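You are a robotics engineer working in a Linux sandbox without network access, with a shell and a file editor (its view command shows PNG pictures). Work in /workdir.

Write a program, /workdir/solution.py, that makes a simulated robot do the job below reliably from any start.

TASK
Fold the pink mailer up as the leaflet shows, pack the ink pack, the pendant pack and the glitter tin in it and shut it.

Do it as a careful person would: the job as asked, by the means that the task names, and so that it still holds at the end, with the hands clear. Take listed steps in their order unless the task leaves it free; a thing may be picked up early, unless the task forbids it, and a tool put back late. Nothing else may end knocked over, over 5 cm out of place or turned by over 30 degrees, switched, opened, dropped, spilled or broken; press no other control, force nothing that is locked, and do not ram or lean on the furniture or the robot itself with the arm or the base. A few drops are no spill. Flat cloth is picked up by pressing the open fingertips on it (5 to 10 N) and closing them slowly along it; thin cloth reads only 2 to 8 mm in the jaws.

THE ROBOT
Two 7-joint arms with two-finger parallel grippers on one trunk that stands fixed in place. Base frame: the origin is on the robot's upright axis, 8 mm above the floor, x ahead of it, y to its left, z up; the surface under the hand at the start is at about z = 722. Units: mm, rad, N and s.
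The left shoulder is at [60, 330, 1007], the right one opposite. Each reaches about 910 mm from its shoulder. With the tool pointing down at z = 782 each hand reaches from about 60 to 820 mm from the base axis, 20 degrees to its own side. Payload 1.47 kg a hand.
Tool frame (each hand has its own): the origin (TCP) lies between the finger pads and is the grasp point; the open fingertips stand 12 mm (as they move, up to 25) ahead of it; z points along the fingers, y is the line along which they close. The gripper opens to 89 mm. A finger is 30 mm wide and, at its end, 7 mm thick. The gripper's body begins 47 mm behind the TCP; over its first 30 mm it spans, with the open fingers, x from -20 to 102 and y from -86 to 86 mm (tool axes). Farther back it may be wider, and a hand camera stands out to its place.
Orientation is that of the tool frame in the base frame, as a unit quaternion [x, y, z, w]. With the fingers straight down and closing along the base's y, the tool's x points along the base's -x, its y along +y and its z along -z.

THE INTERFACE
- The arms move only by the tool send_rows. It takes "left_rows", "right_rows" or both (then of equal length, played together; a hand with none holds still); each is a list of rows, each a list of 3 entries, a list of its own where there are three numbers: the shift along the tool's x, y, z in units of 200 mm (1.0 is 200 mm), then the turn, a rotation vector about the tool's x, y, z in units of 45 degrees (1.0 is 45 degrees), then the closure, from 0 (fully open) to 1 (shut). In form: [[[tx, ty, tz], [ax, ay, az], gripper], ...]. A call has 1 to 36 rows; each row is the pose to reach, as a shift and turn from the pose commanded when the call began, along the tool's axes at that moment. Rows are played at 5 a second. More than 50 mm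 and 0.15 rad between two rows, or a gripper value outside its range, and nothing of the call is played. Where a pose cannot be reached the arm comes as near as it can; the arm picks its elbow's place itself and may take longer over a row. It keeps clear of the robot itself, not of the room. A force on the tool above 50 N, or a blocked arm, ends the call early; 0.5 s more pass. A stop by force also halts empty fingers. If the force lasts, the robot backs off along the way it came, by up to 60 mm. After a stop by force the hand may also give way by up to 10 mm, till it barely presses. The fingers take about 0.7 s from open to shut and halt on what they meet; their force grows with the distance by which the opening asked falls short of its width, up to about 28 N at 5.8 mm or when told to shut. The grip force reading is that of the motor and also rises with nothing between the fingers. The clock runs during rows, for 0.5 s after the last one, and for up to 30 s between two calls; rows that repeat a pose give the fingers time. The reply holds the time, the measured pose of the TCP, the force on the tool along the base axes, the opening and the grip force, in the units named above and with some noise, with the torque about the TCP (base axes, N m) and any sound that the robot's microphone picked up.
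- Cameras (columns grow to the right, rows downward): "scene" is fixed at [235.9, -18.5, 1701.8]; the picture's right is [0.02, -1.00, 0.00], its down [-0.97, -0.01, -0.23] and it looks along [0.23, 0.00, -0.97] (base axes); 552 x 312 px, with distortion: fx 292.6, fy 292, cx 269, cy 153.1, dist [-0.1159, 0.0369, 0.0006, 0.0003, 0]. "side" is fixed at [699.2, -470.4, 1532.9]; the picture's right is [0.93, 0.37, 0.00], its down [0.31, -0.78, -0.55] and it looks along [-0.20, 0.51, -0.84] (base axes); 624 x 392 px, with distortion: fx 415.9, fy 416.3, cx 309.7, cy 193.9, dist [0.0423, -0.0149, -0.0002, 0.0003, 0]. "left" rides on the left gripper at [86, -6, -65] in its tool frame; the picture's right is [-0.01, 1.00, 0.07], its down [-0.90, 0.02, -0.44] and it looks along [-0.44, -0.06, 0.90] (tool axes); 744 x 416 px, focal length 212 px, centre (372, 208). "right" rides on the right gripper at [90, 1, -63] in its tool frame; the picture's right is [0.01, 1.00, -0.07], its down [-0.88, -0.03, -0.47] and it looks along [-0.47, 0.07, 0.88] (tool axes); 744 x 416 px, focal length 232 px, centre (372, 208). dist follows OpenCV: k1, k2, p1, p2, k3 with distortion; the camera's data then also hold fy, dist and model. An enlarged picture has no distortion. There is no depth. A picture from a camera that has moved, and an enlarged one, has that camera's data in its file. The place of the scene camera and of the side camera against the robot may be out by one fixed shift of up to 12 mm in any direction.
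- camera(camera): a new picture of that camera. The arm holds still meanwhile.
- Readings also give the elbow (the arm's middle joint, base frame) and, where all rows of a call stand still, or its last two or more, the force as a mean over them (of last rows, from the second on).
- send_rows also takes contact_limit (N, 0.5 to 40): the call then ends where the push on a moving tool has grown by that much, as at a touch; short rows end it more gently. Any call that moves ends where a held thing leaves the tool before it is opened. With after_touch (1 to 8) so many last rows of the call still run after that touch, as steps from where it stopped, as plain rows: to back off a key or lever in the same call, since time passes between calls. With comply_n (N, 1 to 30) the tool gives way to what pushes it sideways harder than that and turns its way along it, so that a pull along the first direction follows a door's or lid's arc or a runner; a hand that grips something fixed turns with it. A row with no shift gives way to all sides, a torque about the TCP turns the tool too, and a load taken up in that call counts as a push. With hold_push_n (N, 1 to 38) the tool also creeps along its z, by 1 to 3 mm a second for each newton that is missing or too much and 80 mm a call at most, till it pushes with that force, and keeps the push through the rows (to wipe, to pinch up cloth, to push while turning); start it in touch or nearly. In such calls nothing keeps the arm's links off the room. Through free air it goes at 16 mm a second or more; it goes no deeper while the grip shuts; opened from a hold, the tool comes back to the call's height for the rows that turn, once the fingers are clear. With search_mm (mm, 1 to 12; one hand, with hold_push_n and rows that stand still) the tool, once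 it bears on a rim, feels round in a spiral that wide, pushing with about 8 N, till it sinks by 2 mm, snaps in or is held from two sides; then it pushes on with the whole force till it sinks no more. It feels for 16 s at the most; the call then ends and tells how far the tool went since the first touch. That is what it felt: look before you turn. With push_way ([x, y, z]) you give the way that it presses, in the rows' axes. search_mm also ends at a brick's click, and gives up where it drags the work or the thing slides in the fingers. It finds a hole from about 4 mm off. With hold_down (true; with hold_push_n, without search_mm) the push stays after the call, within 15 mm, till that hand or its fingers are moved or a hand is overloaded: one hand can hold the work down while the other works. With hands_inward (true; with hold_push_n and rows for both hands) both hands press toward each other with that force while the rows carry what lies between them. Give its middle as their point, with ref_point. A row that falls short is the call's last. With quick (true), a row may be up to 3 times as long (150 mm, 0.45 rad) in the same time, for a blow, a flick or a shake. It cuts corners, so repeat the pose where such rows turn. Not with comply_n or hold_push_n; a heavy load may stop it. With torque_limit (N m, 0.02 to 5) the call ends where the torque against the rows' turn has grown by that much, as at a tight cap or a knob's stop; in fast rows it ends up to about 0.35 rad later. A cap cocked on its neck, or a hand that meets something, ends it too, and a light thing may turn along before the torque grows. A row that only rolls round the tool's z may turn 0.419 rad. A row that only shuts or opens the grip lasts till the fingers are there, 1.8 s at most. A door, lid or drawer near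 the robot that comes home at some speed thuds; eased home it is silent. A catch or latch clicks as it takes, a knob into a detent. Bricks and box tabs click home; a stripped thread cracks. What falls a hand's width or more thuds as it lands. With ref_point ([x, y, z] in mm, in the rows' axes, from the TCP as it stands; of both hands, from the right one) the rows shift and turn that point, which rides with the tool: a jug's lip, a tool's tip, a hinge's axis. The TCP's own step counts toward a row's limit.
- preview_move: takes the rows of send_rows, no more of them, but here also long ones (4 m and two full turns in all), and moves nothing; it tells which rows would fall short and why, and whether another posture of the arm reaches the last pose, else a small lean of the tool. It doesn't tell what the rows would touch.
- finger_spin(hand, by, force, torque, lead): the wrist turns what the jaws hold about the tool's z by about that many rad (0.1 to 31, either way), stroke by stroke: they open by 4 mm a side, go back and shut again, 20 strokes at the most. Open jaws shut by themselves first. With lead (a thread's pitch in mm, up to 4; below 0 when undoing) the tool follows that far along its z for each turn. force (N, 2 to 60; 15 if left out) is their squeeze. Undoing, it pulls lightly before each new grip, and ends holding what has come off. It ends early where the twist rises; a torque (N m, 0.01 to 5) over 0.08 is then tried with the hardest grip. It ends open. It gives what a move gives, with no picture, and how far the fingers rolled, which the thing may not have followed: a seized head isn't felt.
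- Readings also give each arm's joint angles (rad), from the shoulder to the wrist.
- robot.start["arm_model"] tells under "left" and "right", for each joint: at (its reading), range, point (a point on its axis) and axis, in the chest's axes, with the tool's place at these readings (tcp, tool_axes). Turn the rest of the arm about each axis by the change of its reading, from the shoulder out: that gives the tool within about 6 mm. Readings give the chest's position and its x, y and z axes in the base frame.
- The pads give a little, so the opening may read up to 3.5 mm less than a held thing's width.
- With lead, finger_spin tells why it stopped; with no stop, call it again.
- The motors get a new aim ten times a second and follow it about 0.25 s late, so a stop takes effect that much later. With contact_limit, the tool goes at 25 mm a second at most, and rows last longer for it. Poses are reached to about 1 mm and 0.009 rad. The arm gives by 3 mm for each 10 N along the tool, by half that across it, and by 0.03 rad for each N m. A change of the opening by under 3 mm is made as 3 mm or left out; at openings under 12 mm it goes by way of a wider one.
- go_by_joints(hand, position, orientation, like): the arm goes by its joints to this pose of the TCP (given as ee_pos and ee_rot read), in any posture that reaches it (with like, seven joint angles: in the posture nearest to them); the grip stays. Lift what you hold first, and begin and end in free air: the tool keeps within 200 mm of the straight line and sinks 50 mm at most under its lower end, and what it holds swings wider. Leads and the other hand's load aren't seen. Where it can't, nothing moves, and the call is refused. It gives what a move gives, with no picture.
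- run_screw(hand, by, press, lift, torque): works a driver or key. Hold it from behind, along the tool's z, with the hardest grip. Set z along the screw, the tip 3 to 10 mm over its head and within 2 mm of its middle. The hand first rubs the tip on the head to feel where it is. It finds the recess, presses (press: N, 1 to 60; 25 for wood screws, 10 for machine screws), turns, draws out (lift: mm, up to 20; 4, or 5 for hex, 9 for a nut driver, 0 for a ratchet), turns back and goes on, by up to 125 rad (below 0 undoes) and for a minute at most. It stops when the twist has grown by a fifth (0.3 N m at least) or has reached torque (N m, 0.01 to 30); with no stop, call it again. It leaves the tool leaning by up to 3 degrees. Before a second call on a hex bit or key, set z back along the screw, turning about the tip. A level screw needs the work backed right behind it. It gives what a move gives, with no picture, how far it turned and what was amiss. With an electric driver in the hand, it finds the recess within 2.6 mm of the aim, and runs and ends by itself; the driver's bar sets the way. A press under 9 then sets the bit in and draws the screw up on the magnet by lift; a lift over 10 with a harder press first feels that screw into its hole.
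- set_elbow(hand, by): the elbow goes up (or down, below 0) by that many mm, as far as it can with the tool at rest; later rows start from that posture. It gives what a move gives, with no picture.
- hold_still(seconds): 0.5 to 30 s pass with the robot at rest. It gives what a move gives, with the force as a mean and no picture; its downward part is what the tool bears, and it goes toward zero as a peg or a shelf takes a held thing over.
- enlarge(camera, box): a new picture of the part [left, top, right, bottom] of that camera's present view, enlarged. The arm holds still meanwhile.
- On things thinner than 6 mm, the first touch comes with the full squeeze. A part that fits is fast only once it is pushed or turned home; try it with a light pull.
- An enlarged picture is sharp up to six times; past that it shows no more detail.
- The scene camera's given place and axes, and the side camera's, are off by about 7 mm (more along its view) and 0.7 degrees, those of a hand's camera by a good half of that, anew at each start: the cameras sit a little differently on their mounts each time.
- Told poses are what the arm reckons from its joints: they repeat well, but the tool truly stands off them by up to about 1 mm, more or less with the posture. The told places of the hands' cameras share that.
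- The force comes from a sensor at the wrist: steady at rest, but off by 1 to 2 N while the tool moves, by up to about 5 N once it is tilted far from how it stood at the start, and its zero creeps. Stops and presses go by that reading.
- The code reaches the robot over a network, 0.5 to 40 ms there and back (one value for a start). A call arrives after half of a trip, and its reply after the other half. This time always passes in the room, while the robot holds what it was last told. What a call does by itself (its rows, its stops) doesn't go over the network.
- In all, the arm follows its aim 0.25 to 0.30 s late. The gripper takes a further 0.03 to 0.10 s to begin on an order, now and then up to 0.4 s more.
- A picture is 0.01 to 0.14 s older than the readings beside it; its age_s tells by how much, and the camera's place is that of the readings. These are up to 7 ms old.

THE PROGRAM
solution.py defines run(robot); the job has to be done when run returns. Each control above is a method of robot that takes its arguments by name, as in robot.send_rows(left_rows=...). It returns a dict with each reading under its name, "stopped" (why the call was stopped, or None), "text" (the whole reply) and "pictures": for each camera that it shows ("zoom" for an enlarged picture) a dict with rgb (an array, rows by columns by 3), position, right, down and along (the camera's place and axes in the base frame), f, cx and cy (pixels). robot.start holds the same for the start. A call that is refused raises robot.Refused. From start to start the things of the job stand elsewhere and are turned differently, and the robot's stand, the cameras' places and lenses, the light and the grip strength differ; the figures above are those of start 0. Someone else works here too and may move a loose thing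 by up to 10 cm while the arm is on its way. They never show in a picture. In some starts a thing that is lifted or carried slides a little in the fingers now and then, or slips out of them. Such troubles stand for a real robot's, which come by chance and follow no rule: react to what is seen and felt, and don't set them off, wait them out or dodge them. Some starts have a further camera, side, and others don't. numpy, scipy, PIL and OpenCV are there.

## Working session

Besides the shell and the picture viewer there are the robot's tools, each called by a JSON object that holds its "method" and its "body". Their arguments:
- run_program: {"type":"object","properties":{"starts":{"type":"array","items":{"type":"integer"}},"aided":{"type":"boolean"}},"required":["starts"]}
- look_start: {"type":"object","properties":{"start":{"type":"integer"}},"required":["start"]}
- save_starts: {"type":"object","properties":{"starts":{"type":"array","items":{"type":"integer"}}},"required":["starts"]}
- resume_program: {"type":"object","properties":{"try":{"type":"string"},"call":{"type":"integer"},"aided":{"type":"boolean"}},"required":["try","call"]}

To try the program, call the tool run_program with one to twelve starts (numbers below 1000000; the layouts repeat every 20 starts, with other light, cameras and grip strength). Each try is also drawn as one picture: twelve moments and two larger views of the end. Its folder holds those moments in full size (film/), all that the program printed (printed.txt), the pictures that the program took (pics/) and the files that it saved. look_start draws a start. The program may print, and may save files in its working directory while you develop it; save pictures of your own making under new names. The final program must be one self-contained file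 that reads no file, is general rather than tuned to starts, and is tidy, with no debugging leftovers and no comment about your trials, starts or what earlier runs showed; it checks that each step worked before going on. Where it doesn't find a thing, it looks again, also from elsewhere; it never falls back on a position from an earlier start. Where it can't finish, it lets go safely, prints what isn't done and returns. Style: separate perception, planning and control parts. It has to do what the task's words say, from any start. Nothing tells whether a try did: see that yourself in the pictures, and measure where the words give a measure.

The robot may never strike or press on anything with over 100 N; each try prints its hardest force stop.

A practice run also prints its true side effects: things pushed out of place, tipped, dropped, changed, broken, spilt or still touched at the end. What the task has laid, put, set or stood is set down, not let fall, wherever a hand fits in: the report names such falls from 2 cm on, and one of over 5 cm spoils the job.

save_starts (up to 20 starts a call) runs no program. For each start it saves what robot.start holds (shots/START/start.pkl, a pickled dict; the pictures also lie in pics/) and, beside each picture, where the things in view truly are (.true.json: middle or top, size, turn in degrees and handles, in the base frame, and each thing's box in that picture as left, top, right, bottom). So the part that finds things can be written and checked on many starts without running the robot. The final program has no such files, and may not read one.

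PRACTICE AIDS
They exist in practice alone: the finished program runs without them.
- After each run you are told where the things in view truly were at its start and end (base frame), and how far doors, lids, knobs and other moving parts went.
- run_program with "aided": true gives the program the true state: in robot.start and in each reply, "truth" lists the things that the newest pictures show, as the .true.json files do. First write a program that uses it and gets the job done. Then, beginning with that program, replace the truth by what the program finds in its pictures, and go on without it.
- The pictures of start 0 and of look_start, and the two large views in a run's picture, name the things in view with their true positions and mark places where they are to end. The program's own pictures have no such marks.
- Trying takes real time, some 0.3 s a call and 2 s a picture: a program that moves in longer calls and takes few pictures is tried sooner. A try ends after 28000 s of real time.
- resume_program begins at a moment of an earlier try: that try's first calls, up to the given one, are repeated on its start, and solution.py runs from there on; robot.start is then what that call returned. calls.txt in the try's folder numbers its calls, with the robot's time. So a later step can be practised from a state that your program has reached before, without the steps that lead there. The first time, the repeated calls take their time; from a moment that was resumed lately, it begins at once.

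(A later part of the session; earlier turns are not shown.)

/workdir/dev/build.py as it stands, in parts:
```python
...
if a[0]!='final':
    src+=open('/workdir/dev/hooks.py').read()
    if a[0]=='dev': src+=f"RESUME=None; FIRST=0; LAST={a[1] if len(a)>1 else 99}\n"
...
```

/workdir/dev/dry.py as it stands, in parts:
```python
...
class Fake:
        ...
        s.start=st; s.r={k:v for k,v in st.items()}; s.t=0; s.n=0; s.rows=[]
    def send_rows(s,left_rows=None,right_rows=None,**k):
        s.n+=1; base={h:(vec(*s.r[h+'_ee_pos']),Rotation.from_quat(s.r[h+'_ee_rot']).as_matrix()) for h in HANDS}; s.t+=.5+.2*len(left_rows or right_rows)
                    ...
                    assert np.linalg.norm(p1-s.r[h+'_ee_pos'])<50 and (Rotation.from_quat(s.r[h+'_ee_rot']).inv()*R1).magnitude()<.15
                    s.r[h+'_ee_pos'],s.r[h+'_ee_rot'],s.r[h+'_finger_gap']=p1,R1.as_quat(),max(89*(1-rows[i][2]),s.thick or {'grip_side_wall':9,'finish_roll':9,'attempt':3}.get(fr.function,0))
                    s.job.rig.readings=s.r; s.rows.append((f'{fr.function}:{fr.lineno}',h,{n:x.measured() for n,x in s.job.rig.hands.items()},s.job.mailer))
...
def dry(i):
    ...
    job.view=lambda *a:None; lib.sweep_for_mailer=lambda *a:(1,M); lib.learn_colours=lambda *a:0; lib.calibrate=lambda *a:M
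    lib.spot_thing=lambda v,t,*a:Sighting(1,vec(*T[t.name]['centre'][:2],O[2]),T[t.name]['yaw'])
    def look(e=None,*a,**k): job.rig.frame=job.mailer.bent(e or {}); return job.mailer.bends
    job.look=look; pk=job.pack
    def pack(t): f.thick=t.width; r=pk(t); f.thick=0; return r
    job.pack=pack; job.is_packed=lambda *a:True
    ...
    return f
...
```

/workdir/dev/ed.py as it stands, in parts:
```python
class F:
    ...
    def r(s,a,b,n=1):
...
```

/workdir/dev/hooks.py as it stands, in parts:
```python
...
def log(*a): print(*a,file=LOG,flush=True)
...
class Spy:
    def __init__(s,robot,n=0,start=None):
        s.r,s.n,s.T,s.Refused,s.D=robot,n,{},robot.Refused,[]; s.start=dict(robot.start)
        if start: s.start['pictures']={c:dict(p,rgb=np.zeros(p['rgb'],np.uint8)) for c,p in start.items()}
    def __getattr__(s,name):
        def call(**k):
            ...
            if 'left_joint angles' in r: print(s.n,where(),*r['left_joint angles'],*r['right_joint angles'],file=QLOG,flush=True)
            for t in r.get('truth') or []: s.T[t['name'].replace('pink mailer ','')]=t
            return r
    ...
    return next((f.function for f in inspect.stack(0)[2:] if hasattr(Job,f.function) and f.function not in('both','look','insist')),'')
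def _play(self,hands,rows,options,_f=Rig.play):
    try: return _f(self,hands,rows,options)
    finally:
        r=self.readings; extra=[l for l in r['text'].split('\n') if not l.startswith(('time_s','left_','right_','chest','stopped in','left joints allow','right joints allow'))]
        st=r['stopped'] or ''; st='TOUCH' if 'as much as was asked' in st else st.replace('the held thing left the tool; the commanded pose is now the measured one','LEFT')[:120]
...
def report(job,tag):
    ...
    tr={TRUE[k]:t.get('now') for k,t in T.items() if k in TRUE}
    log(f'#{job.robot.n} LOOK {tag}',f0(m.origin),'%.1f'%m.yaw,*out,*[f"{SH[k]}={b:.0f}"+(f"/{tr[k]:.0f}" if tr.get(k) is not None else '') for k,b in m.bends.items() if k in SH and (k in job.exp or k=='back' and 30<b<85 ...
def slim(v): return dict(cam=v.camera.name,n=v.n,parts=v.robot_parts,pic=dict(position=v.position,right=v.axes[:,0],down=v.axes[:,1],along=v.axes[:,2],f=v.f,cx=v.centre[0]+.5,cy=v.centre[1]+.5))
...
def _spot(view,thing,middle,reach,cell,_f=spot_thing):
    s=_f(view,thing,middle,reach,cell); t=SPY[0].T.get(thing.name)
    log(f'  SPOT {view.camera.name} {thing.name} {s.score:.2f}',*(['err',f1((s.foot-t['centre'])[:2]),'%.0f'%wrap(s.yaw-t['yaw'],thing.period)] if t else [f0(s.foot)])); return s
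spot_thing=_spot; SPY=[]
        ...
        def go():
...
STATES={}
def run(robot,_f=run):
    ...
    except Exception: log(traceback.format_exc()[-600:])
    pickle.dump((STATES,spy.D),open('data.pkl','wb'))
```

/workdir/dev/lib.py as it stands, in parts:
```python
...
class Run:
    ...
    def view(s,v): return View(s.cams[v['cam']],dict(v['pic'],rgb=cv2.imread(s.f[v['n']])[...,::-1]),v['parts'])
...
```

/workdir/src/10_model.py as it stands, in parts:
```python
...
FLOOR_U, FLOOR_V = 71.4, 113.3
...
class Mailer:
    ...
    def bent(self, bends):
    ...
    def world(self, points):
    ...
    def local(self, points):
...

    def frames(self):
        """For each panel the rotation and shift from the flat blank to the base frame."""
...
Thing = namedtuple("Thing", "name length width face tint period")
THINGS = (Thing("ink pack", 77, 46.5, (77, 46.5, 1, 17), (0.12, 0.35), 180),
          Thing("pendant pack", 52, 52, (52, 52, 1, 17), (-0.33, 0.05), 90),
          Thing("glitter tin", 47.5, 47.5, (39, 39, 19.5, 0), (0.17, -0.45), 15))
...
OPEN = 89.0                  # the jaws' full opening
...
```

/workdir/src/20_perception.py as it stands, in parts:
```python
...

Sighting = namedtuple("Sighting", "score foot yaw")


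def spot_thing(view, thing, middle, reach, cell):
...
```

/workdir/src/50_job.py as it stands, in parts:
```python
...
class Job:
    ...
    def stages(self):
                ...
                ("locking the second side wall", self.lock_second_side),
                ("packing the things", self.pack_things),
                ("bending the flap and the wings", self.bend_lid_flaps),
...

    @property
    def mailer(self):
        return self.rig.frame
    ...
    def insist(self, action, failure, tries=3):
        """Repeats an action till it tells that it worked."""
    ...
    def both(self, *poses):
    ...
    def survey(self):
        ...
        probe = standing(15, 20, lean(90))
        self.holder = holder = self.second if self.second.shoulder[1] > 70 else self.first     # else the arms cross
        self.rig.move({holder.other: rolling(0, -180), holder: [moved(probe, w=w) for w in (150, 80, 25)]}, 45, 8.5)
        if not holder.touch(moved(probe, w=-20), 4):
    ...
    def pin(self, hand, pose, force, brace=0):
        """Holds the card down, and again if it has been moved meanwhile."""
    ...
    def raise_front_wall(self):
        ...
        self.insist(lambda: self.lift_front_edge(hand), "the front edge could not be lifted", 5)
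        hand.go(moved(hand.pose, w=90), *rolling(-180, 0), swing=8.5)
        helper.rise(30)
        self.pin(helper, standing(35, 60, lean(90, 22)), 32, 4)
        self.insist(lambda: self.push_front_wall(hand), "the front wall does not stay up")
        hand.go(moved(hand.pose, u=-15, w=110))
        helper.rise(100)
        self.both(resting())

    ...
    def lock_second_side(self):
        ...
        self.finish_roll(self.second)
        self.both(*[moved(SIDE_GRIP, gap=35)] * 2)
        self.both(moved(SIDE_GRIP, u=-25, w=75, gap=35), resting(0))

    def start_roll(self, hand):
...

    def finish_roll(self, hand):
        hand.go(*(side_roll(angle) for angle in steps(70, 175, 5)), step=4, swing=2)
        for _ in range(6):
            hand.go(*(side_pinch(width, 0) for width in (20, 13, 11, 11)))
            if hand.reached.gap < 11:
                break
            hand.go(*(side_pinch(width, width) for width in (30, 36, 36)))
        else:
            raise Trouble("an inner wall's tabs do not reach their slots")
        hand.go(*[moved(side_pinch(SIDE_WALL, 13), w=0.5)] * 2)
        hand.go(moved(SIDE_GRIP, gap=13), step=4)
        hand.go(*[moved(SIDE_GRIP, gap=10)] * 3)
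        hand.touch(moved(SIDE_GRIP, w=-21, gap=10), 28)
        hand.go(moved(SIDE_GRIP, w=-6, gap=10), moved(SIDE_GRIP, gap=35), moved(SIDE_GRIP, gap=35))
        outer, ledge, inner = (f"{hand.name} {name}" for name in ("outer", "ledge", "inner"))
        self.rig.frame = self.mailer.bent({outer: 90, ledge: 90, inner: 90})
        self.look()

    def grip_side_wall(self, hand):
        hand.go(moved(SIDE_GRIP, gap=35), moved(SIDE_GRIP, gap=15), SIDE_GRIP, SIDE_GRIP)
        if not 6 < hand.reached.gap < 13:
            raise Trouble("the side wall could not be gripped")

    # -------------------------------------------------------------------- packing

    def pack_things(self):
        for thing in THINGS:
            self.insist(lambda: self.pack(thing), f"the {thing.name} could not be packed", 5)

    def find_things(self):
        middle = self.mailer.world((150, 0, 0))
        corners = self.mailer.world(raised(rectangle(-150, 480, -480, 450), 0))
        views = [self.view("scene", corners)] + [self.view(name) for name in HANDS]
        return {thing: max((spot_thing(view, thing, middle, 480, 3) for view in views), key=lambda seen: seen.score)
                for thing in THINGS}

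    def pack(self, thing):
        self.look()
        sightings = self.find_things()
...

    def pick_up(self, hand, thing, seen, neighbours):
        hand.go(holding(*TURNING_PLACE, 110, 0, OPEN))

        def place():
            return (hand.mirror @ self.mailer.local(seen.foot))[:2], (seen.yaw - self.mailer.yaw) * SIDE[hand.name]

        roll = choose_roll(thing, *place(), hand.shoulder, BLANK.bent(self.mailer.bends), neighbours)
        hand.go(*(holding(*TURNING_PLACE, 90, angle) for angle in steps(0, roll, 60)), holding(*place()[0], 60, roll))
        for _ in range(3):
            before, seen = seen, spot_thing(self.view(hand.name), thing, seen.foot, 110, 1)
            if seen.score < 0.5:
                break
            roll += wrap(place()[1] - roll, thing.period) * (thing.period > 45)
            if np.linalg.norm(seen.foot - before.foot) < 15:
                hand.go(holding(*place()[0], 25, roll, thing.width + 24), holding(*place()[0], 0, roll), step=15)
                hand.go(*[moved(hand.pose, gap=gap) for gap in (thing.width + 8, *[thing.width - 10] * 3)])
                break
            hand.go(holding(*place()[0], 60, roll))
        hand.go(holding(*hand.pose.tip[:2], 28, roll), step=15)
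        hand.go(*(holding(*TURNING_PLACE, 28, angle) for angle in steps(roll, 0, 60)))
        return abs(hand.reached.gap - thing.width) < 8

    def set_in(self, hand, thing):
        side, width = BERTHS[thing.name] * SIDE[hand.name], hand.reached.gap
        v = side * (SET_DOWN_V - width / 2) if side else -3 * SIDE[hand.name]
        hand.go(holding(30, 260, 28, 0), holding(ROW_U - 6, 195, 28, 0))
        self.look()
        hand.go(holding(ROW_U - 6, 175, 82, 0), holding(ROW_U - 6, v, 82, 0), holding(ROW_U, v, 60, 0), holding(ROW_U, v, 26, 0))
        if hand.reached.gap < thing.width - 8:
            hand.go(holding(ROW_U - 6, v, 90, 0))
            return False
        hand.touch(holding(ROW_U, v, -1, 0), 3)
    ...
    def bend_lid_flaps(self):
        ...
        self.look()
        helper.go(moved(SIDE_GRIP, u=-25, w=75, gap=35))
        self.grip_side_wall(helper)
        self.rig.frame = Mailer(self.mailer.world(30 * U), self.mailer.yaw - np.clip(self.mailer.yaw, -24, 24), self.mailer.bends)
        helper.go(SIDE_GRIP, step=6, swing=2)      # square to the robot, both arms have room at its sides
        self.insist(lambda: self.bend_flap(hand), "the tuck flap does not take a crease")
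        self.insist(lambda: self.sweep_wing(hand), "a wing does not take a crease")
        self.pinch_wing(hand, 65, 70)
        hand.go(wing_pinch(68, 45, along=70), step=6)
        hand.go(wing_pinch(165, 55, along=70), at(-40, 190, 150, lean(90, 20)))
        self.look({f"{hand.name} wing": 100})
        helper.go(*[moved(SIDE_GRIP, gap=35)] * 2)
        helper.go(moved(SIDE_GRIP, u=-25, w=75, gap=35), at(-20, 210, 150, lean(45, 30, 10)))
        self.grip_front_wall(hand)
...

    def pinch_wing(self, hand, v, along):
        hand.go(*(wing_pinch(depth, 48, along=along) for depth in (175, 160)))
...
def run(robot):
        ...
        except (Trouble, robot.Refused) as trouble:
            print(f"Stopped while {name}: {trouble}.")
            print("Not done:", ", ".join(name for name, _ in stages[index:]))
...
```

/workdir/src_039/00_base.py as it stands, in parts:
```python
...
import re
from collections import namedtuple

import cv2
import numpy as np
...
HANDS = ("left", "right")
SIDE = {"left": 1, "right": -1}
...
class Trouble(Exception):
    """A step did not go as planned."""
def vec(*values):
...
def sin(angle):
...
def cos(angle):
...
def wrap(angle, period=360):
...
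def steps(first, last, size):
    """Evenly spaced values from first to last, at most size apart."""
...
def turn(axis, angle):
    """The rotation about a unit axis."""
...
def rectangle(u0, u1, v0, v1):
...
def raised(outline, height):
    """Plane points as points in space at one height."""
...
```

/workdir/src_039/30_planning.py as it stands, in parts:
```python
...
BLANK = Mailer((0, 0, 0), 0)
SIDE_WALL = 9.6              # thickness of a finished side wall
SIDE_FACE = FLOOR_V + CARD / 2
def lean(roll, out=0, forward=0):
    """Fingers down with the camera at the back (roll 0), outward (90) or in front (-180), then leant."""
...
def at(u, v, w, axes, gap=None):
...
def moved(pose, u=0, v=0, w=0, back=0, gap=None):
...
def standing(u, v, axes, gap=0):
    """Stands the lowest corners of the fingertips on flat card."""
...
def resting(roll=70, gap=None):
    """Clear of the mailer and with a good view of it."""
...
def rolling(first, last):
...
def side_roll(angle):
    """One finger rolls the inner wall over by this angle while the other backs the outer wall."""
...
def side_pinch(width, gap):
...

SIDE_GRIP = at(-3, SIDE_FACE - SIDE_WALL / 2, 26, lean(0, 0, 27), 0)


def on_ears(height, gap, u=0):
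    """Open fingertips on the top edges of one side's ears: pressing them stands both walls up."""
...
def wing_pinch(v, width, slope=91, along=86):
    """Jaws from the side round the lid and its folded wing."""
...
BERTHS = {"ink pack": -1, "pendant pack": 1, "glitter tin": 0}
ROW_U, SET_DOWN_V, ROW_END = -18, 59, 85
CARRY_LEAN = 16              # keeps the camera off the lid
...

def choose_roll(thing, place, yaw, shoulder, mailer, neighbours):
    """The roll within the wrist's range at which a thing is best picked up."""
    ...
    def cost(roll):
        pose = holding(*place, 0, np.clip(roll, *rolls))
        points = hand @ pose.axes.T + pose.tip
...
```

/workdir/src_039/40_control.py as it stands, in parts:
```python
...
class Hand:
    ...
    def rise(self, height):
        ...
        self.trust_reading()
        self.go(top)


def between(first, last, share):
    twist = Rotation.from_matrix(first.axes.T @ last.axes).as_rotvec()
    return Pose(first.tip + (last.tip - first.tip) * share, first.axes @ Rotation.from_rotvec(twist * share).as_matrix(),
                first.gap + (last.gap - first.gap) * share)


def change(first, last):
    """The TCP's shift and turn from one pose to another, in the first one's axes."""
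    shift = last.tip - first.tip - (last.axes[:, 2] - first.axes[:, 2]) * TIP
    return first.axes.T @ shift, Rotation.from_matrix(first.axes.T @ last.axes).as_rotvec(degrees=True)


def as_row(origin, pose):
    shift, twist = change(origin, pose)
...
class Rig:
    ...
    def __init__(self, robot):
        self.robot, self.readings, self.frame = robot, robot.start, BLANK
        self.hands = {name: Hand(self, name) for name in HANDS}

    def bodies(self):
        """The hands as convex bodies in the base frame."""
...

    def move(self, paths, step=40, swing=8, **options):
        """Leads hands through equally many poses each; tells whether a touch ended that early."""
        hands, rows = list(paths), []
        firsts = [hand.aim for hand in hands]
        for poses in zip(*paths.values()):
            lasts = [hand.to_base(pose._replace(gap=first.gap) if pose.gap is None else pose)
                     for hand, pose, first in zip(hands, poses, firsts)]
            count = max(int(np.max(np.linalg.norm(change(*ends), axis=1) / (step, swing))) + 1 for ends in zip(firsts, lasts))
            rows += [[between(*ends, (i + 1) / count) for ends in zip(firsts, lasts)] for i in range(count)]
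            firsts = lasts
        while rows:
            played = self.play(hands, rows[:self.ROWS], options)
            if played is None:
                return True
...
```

```bash
cd /workdir && python3 - <<'EOF'
exec(open('/workdir/dev/ed.py').read())
F('00').r("from collections import namedtuple\n","from collections import namedtuple\nfrom contextlib import suppress\n")
c=F('40')
c.r('''def as_row(''','''def spaced(firsts, goals, step, swing):
    """Rows that lead hands from their first poses through the goals, within these limits a row."""
    rows = []
    for lasts in goals:
        count = max(int(np.max(np.linalg.norm(change(*ends), axis=1) / (step, swing))) + 1 for ends in zip(firsts, lasts))
        rows += [[between(*ends, (i + 1) / count) for ends in zip(firsts, lasts)] for i in range(count)]
        firsts = lasts
    return rows


def as_row(''')
c.d('move','''
    def move(self, paths, step=40, swing=8, **options):
        """Leads hands through equally many poses each; tells whether a touch ended that early."""
        hands, elbow_shifts = list(paths), [250, -90, -90]
        rows = list(zip(*(hand.route(poses) for hand, poses in paths.items())))
        while rows:
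            rows = spaced([hand.aim for hand in hands], rows, step, swing)
            played = self.play(hands, rows[:self.ROWS], options, elbow_shifts)
            if played is None:
                return True
            rows = rows[played:]
        return False
''')
c.d('play','''
    def play(self, hands, rows, options, elbow_shifts):
        """Sends one call; tells how many of its rows are done, or None after a wanted touch."""
        gaps, repeated = [hand.aim.gap for hand in hands], bool(self.readings["stopped"])
        reply = self.readings = self.robot.send_rows(**options, **{
            f"{hand.name}_rows": [as_row(hand.aim, pose) for pose in poses] for hand, poses in zip(hands, zip(*rows))})
        self.clicks += reply["text"].partition("heard")[2].count("click")
        stop = reply["stopped"] or ""
        short = re.search(r"(left|right) hand out of reach.*", reply["text"])
        row = re.search(r"row (\\d+)", stop or (short[0] if short else ""))
        played = min(int(row[1]), len(rows)) if row else len(rows)
        for hand, poses, gap in zip(hands, zip(*rows[:played]), gaps):
            hand.aim = poses[-1]
            if "hold_push_n" in options or max(pose.gap for pose in poses) > gap + 1:
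                hand.trust_reading()
            elif np.linalg.norm(hand.force) < 3:
                hand.trust_reading(0.5)
        if stop:
            for hand in self.hands.values():
                hand.trust_reading()
            if "held thing left" in stop:      # springy card does that; the steps check their grips
                return played if repeated else played - 1
            if "contact_limit" in options:
                return None
            raise Trouble(stop)
        if short:
            self.hands[short[1]].trust_reading()
            if not elbow_shifts:
                raise Trouble(short[0])
            with suppress(self.robot.Refused):
                self.readings = self.robot.set_elbow(hand=short[1], by=elbow_shifts.pop(0))
            return played - 1
        return played
''')
c.r('''        self.hands = {name: Hand(self, name) for name in HANDS}
''','''        self.hands = {name: Hand(self, name) for name in HANDS}
        self.clicks = 0
''')
c.r('''    @property
    def pose(self):''','''    def route(self, poses):
        """The poses in the base frame, each with its gap."""
        route = [self.aim]
        for pose in poses:
            route.append(self.to_base(pose._replace(gap=route[-1].gap) if pose.gap is None else pose))
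        return route[1:]

    @property
    def pose(self):''')
c.r('''        self.go(top)
''','''        self.go(top)

    def set_down(self):
        """Lowers a held thing till it stands, and eases the jaws off it."""
        self.touch(moved(self.pose, w=2 - self.pose.tip[2]), 3)
        self.go(*[moved(self.pose, gap=self.reached.gap + 6)] * 2)

    def withdraw(self):
        """Lets go of whatever is held and backs away."""
        self.trust_reading()
        if self.reached.gap > max(30, self.aim.gap + 4):
            self.set_down()
        self.go(*[moved(self.pose, gap=min(OPEN, self.reached.gap + 12))] * 2)
        self.go(moved(self.pose, back=110), step=15)
''')
p=F('30')
p.r("ROW_U, SET_DOWN_V, ROW_END = -18, 59, 85","ROW_U, SET_DOWN_V, ROW_END = -18, 59, 85")
p.r('''def choose_roll(''','''def overhang(thing):
    """How far a thing's middle lies behind the fingers, so that its front leaves room for the tuck flap."""
    return max(0, (thing.length - 52) / 2)


def over_thing(thing, place, floor, roll, gap=None):
    return holding(*(place - overhang(thing) * vec(cos(roll), sin(roll))), floor, roll, gap)


def choose_roll(''')
p.r("pose = holding(*place, 0, np.clip(roll, *rolls))","pose = over_thing(thing, place, 0, np.clip(roll, *rolls))")
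F('10').r('Thing("pendant pack", 52, 52, (52, 52, 1, 17)','Thing("pendant pack", 51.5, 51.5, (51.5, 51.5, 1, 17)')
j=F('50')
j.r('''        self.holder = holder = self.second if self.second.shoulder[1] > 70 else self.first     # else the arms cross
''','''        self.holder = holder = self.second if self.second.shoulder[1] > 70 else self.first     # lest the arms cross
''')
j.r('''        hand.go(moved(hand.pose, w=90), *rolling(-180, 0), swing=8.5)
        helper.rise(30)
        self.pin(helper, standing(35, 60, lean(90, 22)), 32, 4)
''','''        hand.go(moved(hand.pose, w=90), *rolling(-180, 0), swing=8.5)
        helper.rise(30)
        if helper is self.first:
            helper.go(moved(helper.pose, w=60), resting(0))
        hand, helper = self.first, self.second
        self.pin(helper, standing(35, 68, lean(90, 25)), 32, 4)
''')
j.d('finish_roll','''
    def finish_roll(self, hand):
        hand.go(*(side_roll(angle) for angle in steps(70, 175, 5)), step=4, swing=2)
        self.rig.clicks = 0
        for _ in range(3):
            self.insist(lambda: self.pinch_side_wall(hand), "an inner wall's tabs do not reach their slots", 6)
            hand.go(*[moved(side_pinch(SIDE_WALL, 13), w=0.5)] * 2)
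            hand.go(moved(SIDE_GRIP, gap=13), step=4)
            hand.go(*[moved(SIDE_GRIP, gap=10)] * 3)
            hand.touch(moved(SIDE_GRIP, w=-21, gap=10), 28)      # the palm presses the wall home
            hand.go(moved(SIDE_GRIP, w=-6, gap=10), *[moved(SIDE_GRIP, gap=35)] * 2)
            if self.rig.clicks >= 2:
                break
        self.rig.frame = self.mailer.bent({f"{hand.name} {name}": 90 for name in ("outer", "ledge", "inner")})
        self.look()

    @staticmethod
    def pinch_side_wall(hand):
        hand.go(*(side_pinch(width, 0) for width in (20, 13, 11, 11)))
        if hand.reached.gap < 11:
            return True
        hand.go(*(side_pinch(width, width) for width in (30, 36, 36)))
        return False
''')
j.d('grip_side_wall','''
    @staticmethod
    def grip_side_wall(hand):
        hand.go(moved(SIDE_HOLD, gap=35), moved(SIDE_HOLD, gap=15), SIDE_HOLD, SIDE_HOLD)
        if not 6 < hand.reached.gap < 13:
            raise Trouble("the side wall could not be gripped")
''')
p.r("SIDE_GRIP = at(-3, SIDE_FACE - SIDE_WALL / 2, 26, lean(0, 0, 27), 0)\n","SIDE_GRIP = at(-3, SIDE_FACE - SIDE_WALL / 2, 26, lean(0, 0, 27), 0)\nSIDE_HOLD = at(-16, SIDE_FACE - SIDE_WALL / 2, 34, lean(0, 0, 20), 0)\nOVER_SIDE = moved(SIDE_HOLD, u=-10, w=65, gap=35)\n")
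j.r('''        self.both(*[moved(SIDE_GRIP, gap=35)] * 2)
        self.both(moved(SIDE_GRIP, u=-25, w=75, gap=35), resting(0))
''','''        self.both(*[moved(SIDE_HOLD, gap=35)] * 2)
        self.both(OVER_SIDE, resting(0))
        bends = self.look({f"{name} outer": 88 for name in HANDS})
        if min(bends[f"{name} outer"] for name in HANDS) < 82:
            raise Trouble("a side wall does not stay locked")
''')
j.r("helper.go(moved(SIDE_GRIP, u=-25, w=75, gap=35))","helper.go(OVER_SIDE)").r("helper.go(SIDE_GRIP, step=6","helper.go(SIDE_HOLD, step=6")
j.r('''        helper.go(*[moved(SIDE_GRIP, gap=35)] * 2)
        helper.go(moved(SIDE_GRIP, u=-25, w=75, gap=35), at''','''        helper.go(*[moved(SIDE_HOLD, gap=35)] * 2)
        helper.go(OVER_SIDE, at''')
j.r('''        self.pinch_wing(hand, 65, 70)
        hand.go(wing_pinch(68, 45, along=70), step=6)
        hand.go(wing_pinch(165, 55, along=70), at(-40, 190, 150, lean(90, 20)))
        self.look({f"{hand.name} wing": 100})
''','''        self.insist(lambda: self.square_wing(hand), "a wing does not stay square")
''')
j.r('''    def pinch_wing(self, hand, v, along):''','''    def square_wing(self, hand):
        wing = f"{hand.name} wing"
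        self.pinch_wing(hand, 65, 70)
        self.robot.hold_still(seconds=4)
        hand.go(wing_pinch(68, 45, along=70), step=6)
        hand.go(wing_pinch(165, 55, along=70), at(-40, 190, 150, lean(90, 20)))
        return self.look({wing: 95})[wing] > 86

    @staticmethod
    def pinch_wing(hand, v, along):''')
j.d('find_things','''
    def find_things(self, wanted, from_near):
        """Where the things lie, as the scene camera shows it or, failing that, the hands' cameras."""
        middle = self.mailer.world((150, 0, 0))
        views = [self.view("scene", self.mailer.world(raised(rectangle(-150, 480, -480, 450), 0)))]
        sightings = {thing: spot_thing(views[0], thing, middle, 480, 3) for thing in THINGS}
        if from_near or sightings[wanted].score < SURE:
            views = []
            for u in (60, 220, 60):
                self.both(holding(u, TURNING_PLACE[1], 150, 0, OPEN))
                views += [self.view(name) for name in HANDS]
            self.both(resting(0))
            sightings[wanted] = max((spot_thing(view, wanted, middle, 480, 3) for view in views[:4]), key=lambda seen: seen.score)
        return {thing: seen for thing, seen in sightings.items() if seen.score >= SURE}
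''')
j.d('pack_things','''
    def pack_things(self):
        for thing in THINGS:
            for attempt in range(7):
                self.look()
                sightings = self.find_things(thing, attempt in (3, 5))
                if thing in sightings and self.mailer.contains(sightings[thing].foot):
                    break
                if thing in sightings and attempt < 6:
                    self.pack(thing, sightings.pop(thing), sightings)
            else:
                raise Trouble(f"the {thing.name} could not be " + ("packed" if thing in sightings else "found"))
''')
j.d('pack','''
    def pack(self, thing, seen, others):
        hand = self.rig.hands["left" if self.mailer.local(seen.foot)[1] > 0 else "right"]
        neighbours = [(hand.locate(other)[0], np.hypot(kind.length, kind.width) / 2) for kind, other in others.items()]
        if self.pick_up(hand, thing, seen, neighbours) and self.bring_alongside(hand, thing):
            self.set_in(hand, thing)
        hand.go(resting(0, OPEN))
''')
c.r('''    def route(self''','''    def locate(self, sighting):
        """A seen thing's place and turn."""
        frame = self.rig.frame
        return (self.mirror @ frame.local(sighting.foot))[:2], (sighting.yaw - frame.yaw) * SIDE[self.name]

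    def route(self''')
j.d('pick_up','''
    def pick_up(self, hand, thing, seen, neighbours):
        place, yaw = hand.locate(seen)
        roll = choose_roll(thing, place, yaw, hand.shoulder, BLANK.bent(self.mailer.bends), neighbours)
        hand.go(*(holding(*TURNING_PLACE, 90, angle, OPEN) for angle in steps(0, roll, 60)), over_thing(thing, place, 55, roll))
        for height in (22, 0):
            before, seen = seen, spot_thing(self.view(hand.name), thing, seen.foot, 60, 1)
            if seen.score < SURE or np.linalg.norm(seen.foot - before.foot) > 8 + height:
                break
            place, yaw = hand.locate(seen)
            roll += wrap(yaw - roll, thing.period) * (thing.period > 45)
            if hand.touch(over_thing(thing, place, height, roll, thing.width + 24), 5):
                break
        else:
            hand.go(*(moved(hand.pose, gap=gap) for gap in (thing.width + 8, *[thing.width - 12] * 3)))
        hand.go(holding(*hand.pose.tip[:2], 28, roll), step=15)
        hand.go(*(holding(*TURNING_PLACE, 28, angle) for angle in steps(roll, 0, 60)))
        return hand.reached.gap > hand.aim.gap + 4

    def bring_alongside(self, hand, thing):
        """Carries the thing to the mailer's side; sets it down there if it has shifted in the jaws."""
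        hand.go(holding(30, 260, 28, 0), holding(ROW_U - 6, 230, 28, 0))
        self.look()
        foot = hand.to_base(at(ROW_U - 6 + overhang(thing), 230, 28, hand.pose.axes)).tip
        seen = spot_thing(self.view(hand.name), thing, foot, 40, 1)
        if np.linalg.norm(seen.foot - foot) < 12 and abs(hand.reached.gap - thing.width) < 8:
            return True
        hand.set_down()
        hand.go(moved(hand.pose, w=40))
        return False
''')
j.d('set_in','''
    @staticmethod
    def set_in(hand, thing):
        side, width = BERTHS[thing.name] * SIDE[hand.name], hand.reached.gap
        v = side * (SET_DOWN_V - width / 2) if side else -2.5 * SIDE[hand.name]
        hand.go(holding(ROW_U - 6, 200, 40, 0), holding(ROW_U - 6, 175, 86, 0), holding(ROW_U - 6, v, 86, 0),
                holding(ROW_U, v, 60, 0), holding(ROW_U, v, 32, 0))
        if hand.reached.gap > hand.aim.gap + 4:
            hand.set_down()
            hand.go(holding(ROW_U, v, 28, 0), step=15)
            if side:
                beside = side * (SET_DOWN_V - width - 19)
                hand.go(*(holding(ROW_U, beside, 28, 0, gap) for gap in (30, 10, 0, 0)))
                if not hand.touch(holding(ROW_U, beside, 6, 0), 4):
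                    hand.go(holding(ROW_U, side * (ROW_END - width - 12), 6, 0), step=6)
        hand.go(holding(ROW_U - 6, 0, 40, 0), holding(ROW_U - 10, 0, 100, 0))
''')
F('10').r('''    def frames(self):''','''    def contains(self, point):
        return bool((abs(self.local(point))[:2] < (FLOOR_U, FLOOR_V)).all())

    def frames(self):''')
F('20').r('''Sighting = namedtuple("Sighting", "score foot yaw")
''','''Sighting = namedtuple("Sighting", "score foot yaw")
SURE = 0.45                  # the least score of a sighting that is believed
''')
j.r('''            print(f"Stopped while''','''            for hand in job.rig.hands.values():
                with suppress(Trouble, robot.Refused):
                    hand.withdraw()
            print(f"Stopped while''')
h=F('dev/hooks.py')
h.r("def _play(self,hands,rows,options,_f=Rig.play):\n    try: return _f(self,hands,rows,options)","def _play(self,hands,rows,options,es,_f=Rig.play):\n    try: return _f(self,hands,rows,options,es)")
h.r("r=self.readings; extra","r=self.robot.last; extra").r("            for t in r.get('truth')","            if name=='send_rows': s.last=r\n            for t in r.get('truth')")
h.r("""    log(f'  SPOT {view""","""    SPY[0].P.append(dict(view=slim(view),thing=thing.name,middle=middle,reach=reach,cell=cell,truth=t))
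    log(f'  SPOT {view.n} {view""").r("s.start=dict(robot.start)","s.start=dict(robot.start); s.P=[]").r("    pickle.dump((STATES","    pickle.dump(spy.P,open('spots.pkl','wb')); pickle.dump((STATES")
h.r("abs(b-(b if tr.get(k) is None else tr[k]))>4.5","abs(b-(b if tr.get(k) is None else tr[k]))>(15 if 'ear' in k or 'ledge' in k else 5.5)")
d=F('dev/dry.py')
d.r("lib.spot_thing=lambda v,t,*a:Sighting(1,vec(*T[t.name]['centre'][:2],O[2]),T[t.name]['yaw'])","lib.spot_thing=lambda v,t,mid,reach,*a:Sighting(1,mid if reach==40 else vec(*T[t.name]['centre'][:2],O[2]),T[t.name]['yaw'])")
d.r("def pack(t): f.thick=t.width; r=pk(t); f.thick=0; return r","def pack(t,*a): f.thick=t.width; pk(t,*a); f.thick=0; T[t.name]['centre']=O")
d.r("    def send_rows(s,","    def hold_still(s,**k): pass\n    def send_rows(s,").r("'finish_roll':9","'pinch_side_wall':9")
EOF
cd dev; python3 dry.py c 18 | grep -v -E "shut_lid|wing|bend_"; cd ..; python3 dev/build.py dev
```

```text
242 calls 504.79999999999995 s right
attempt:151 l knuck:FW
attempt:188 r knuck:RLW
start_roll:280 r cam:RLW
lock_first_side:260 l knuck:L knuck:LLW
finish_roll:283 r cam:RLW
pinch_side_wall:299 r knuck:RFE
finish_roll:290 r body:RFE
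lock_first_side:263 l knuck:L knuck:LLW
pinch_side_wall:299 l knuck:LFE
finish_roll:290 l body:LFE
set_in:383 r knuck:RIW knuck:RWT
set_in:383 l knuck:LIW knuck:LWT
grip_side_wall:307 r knuck:ROW
```

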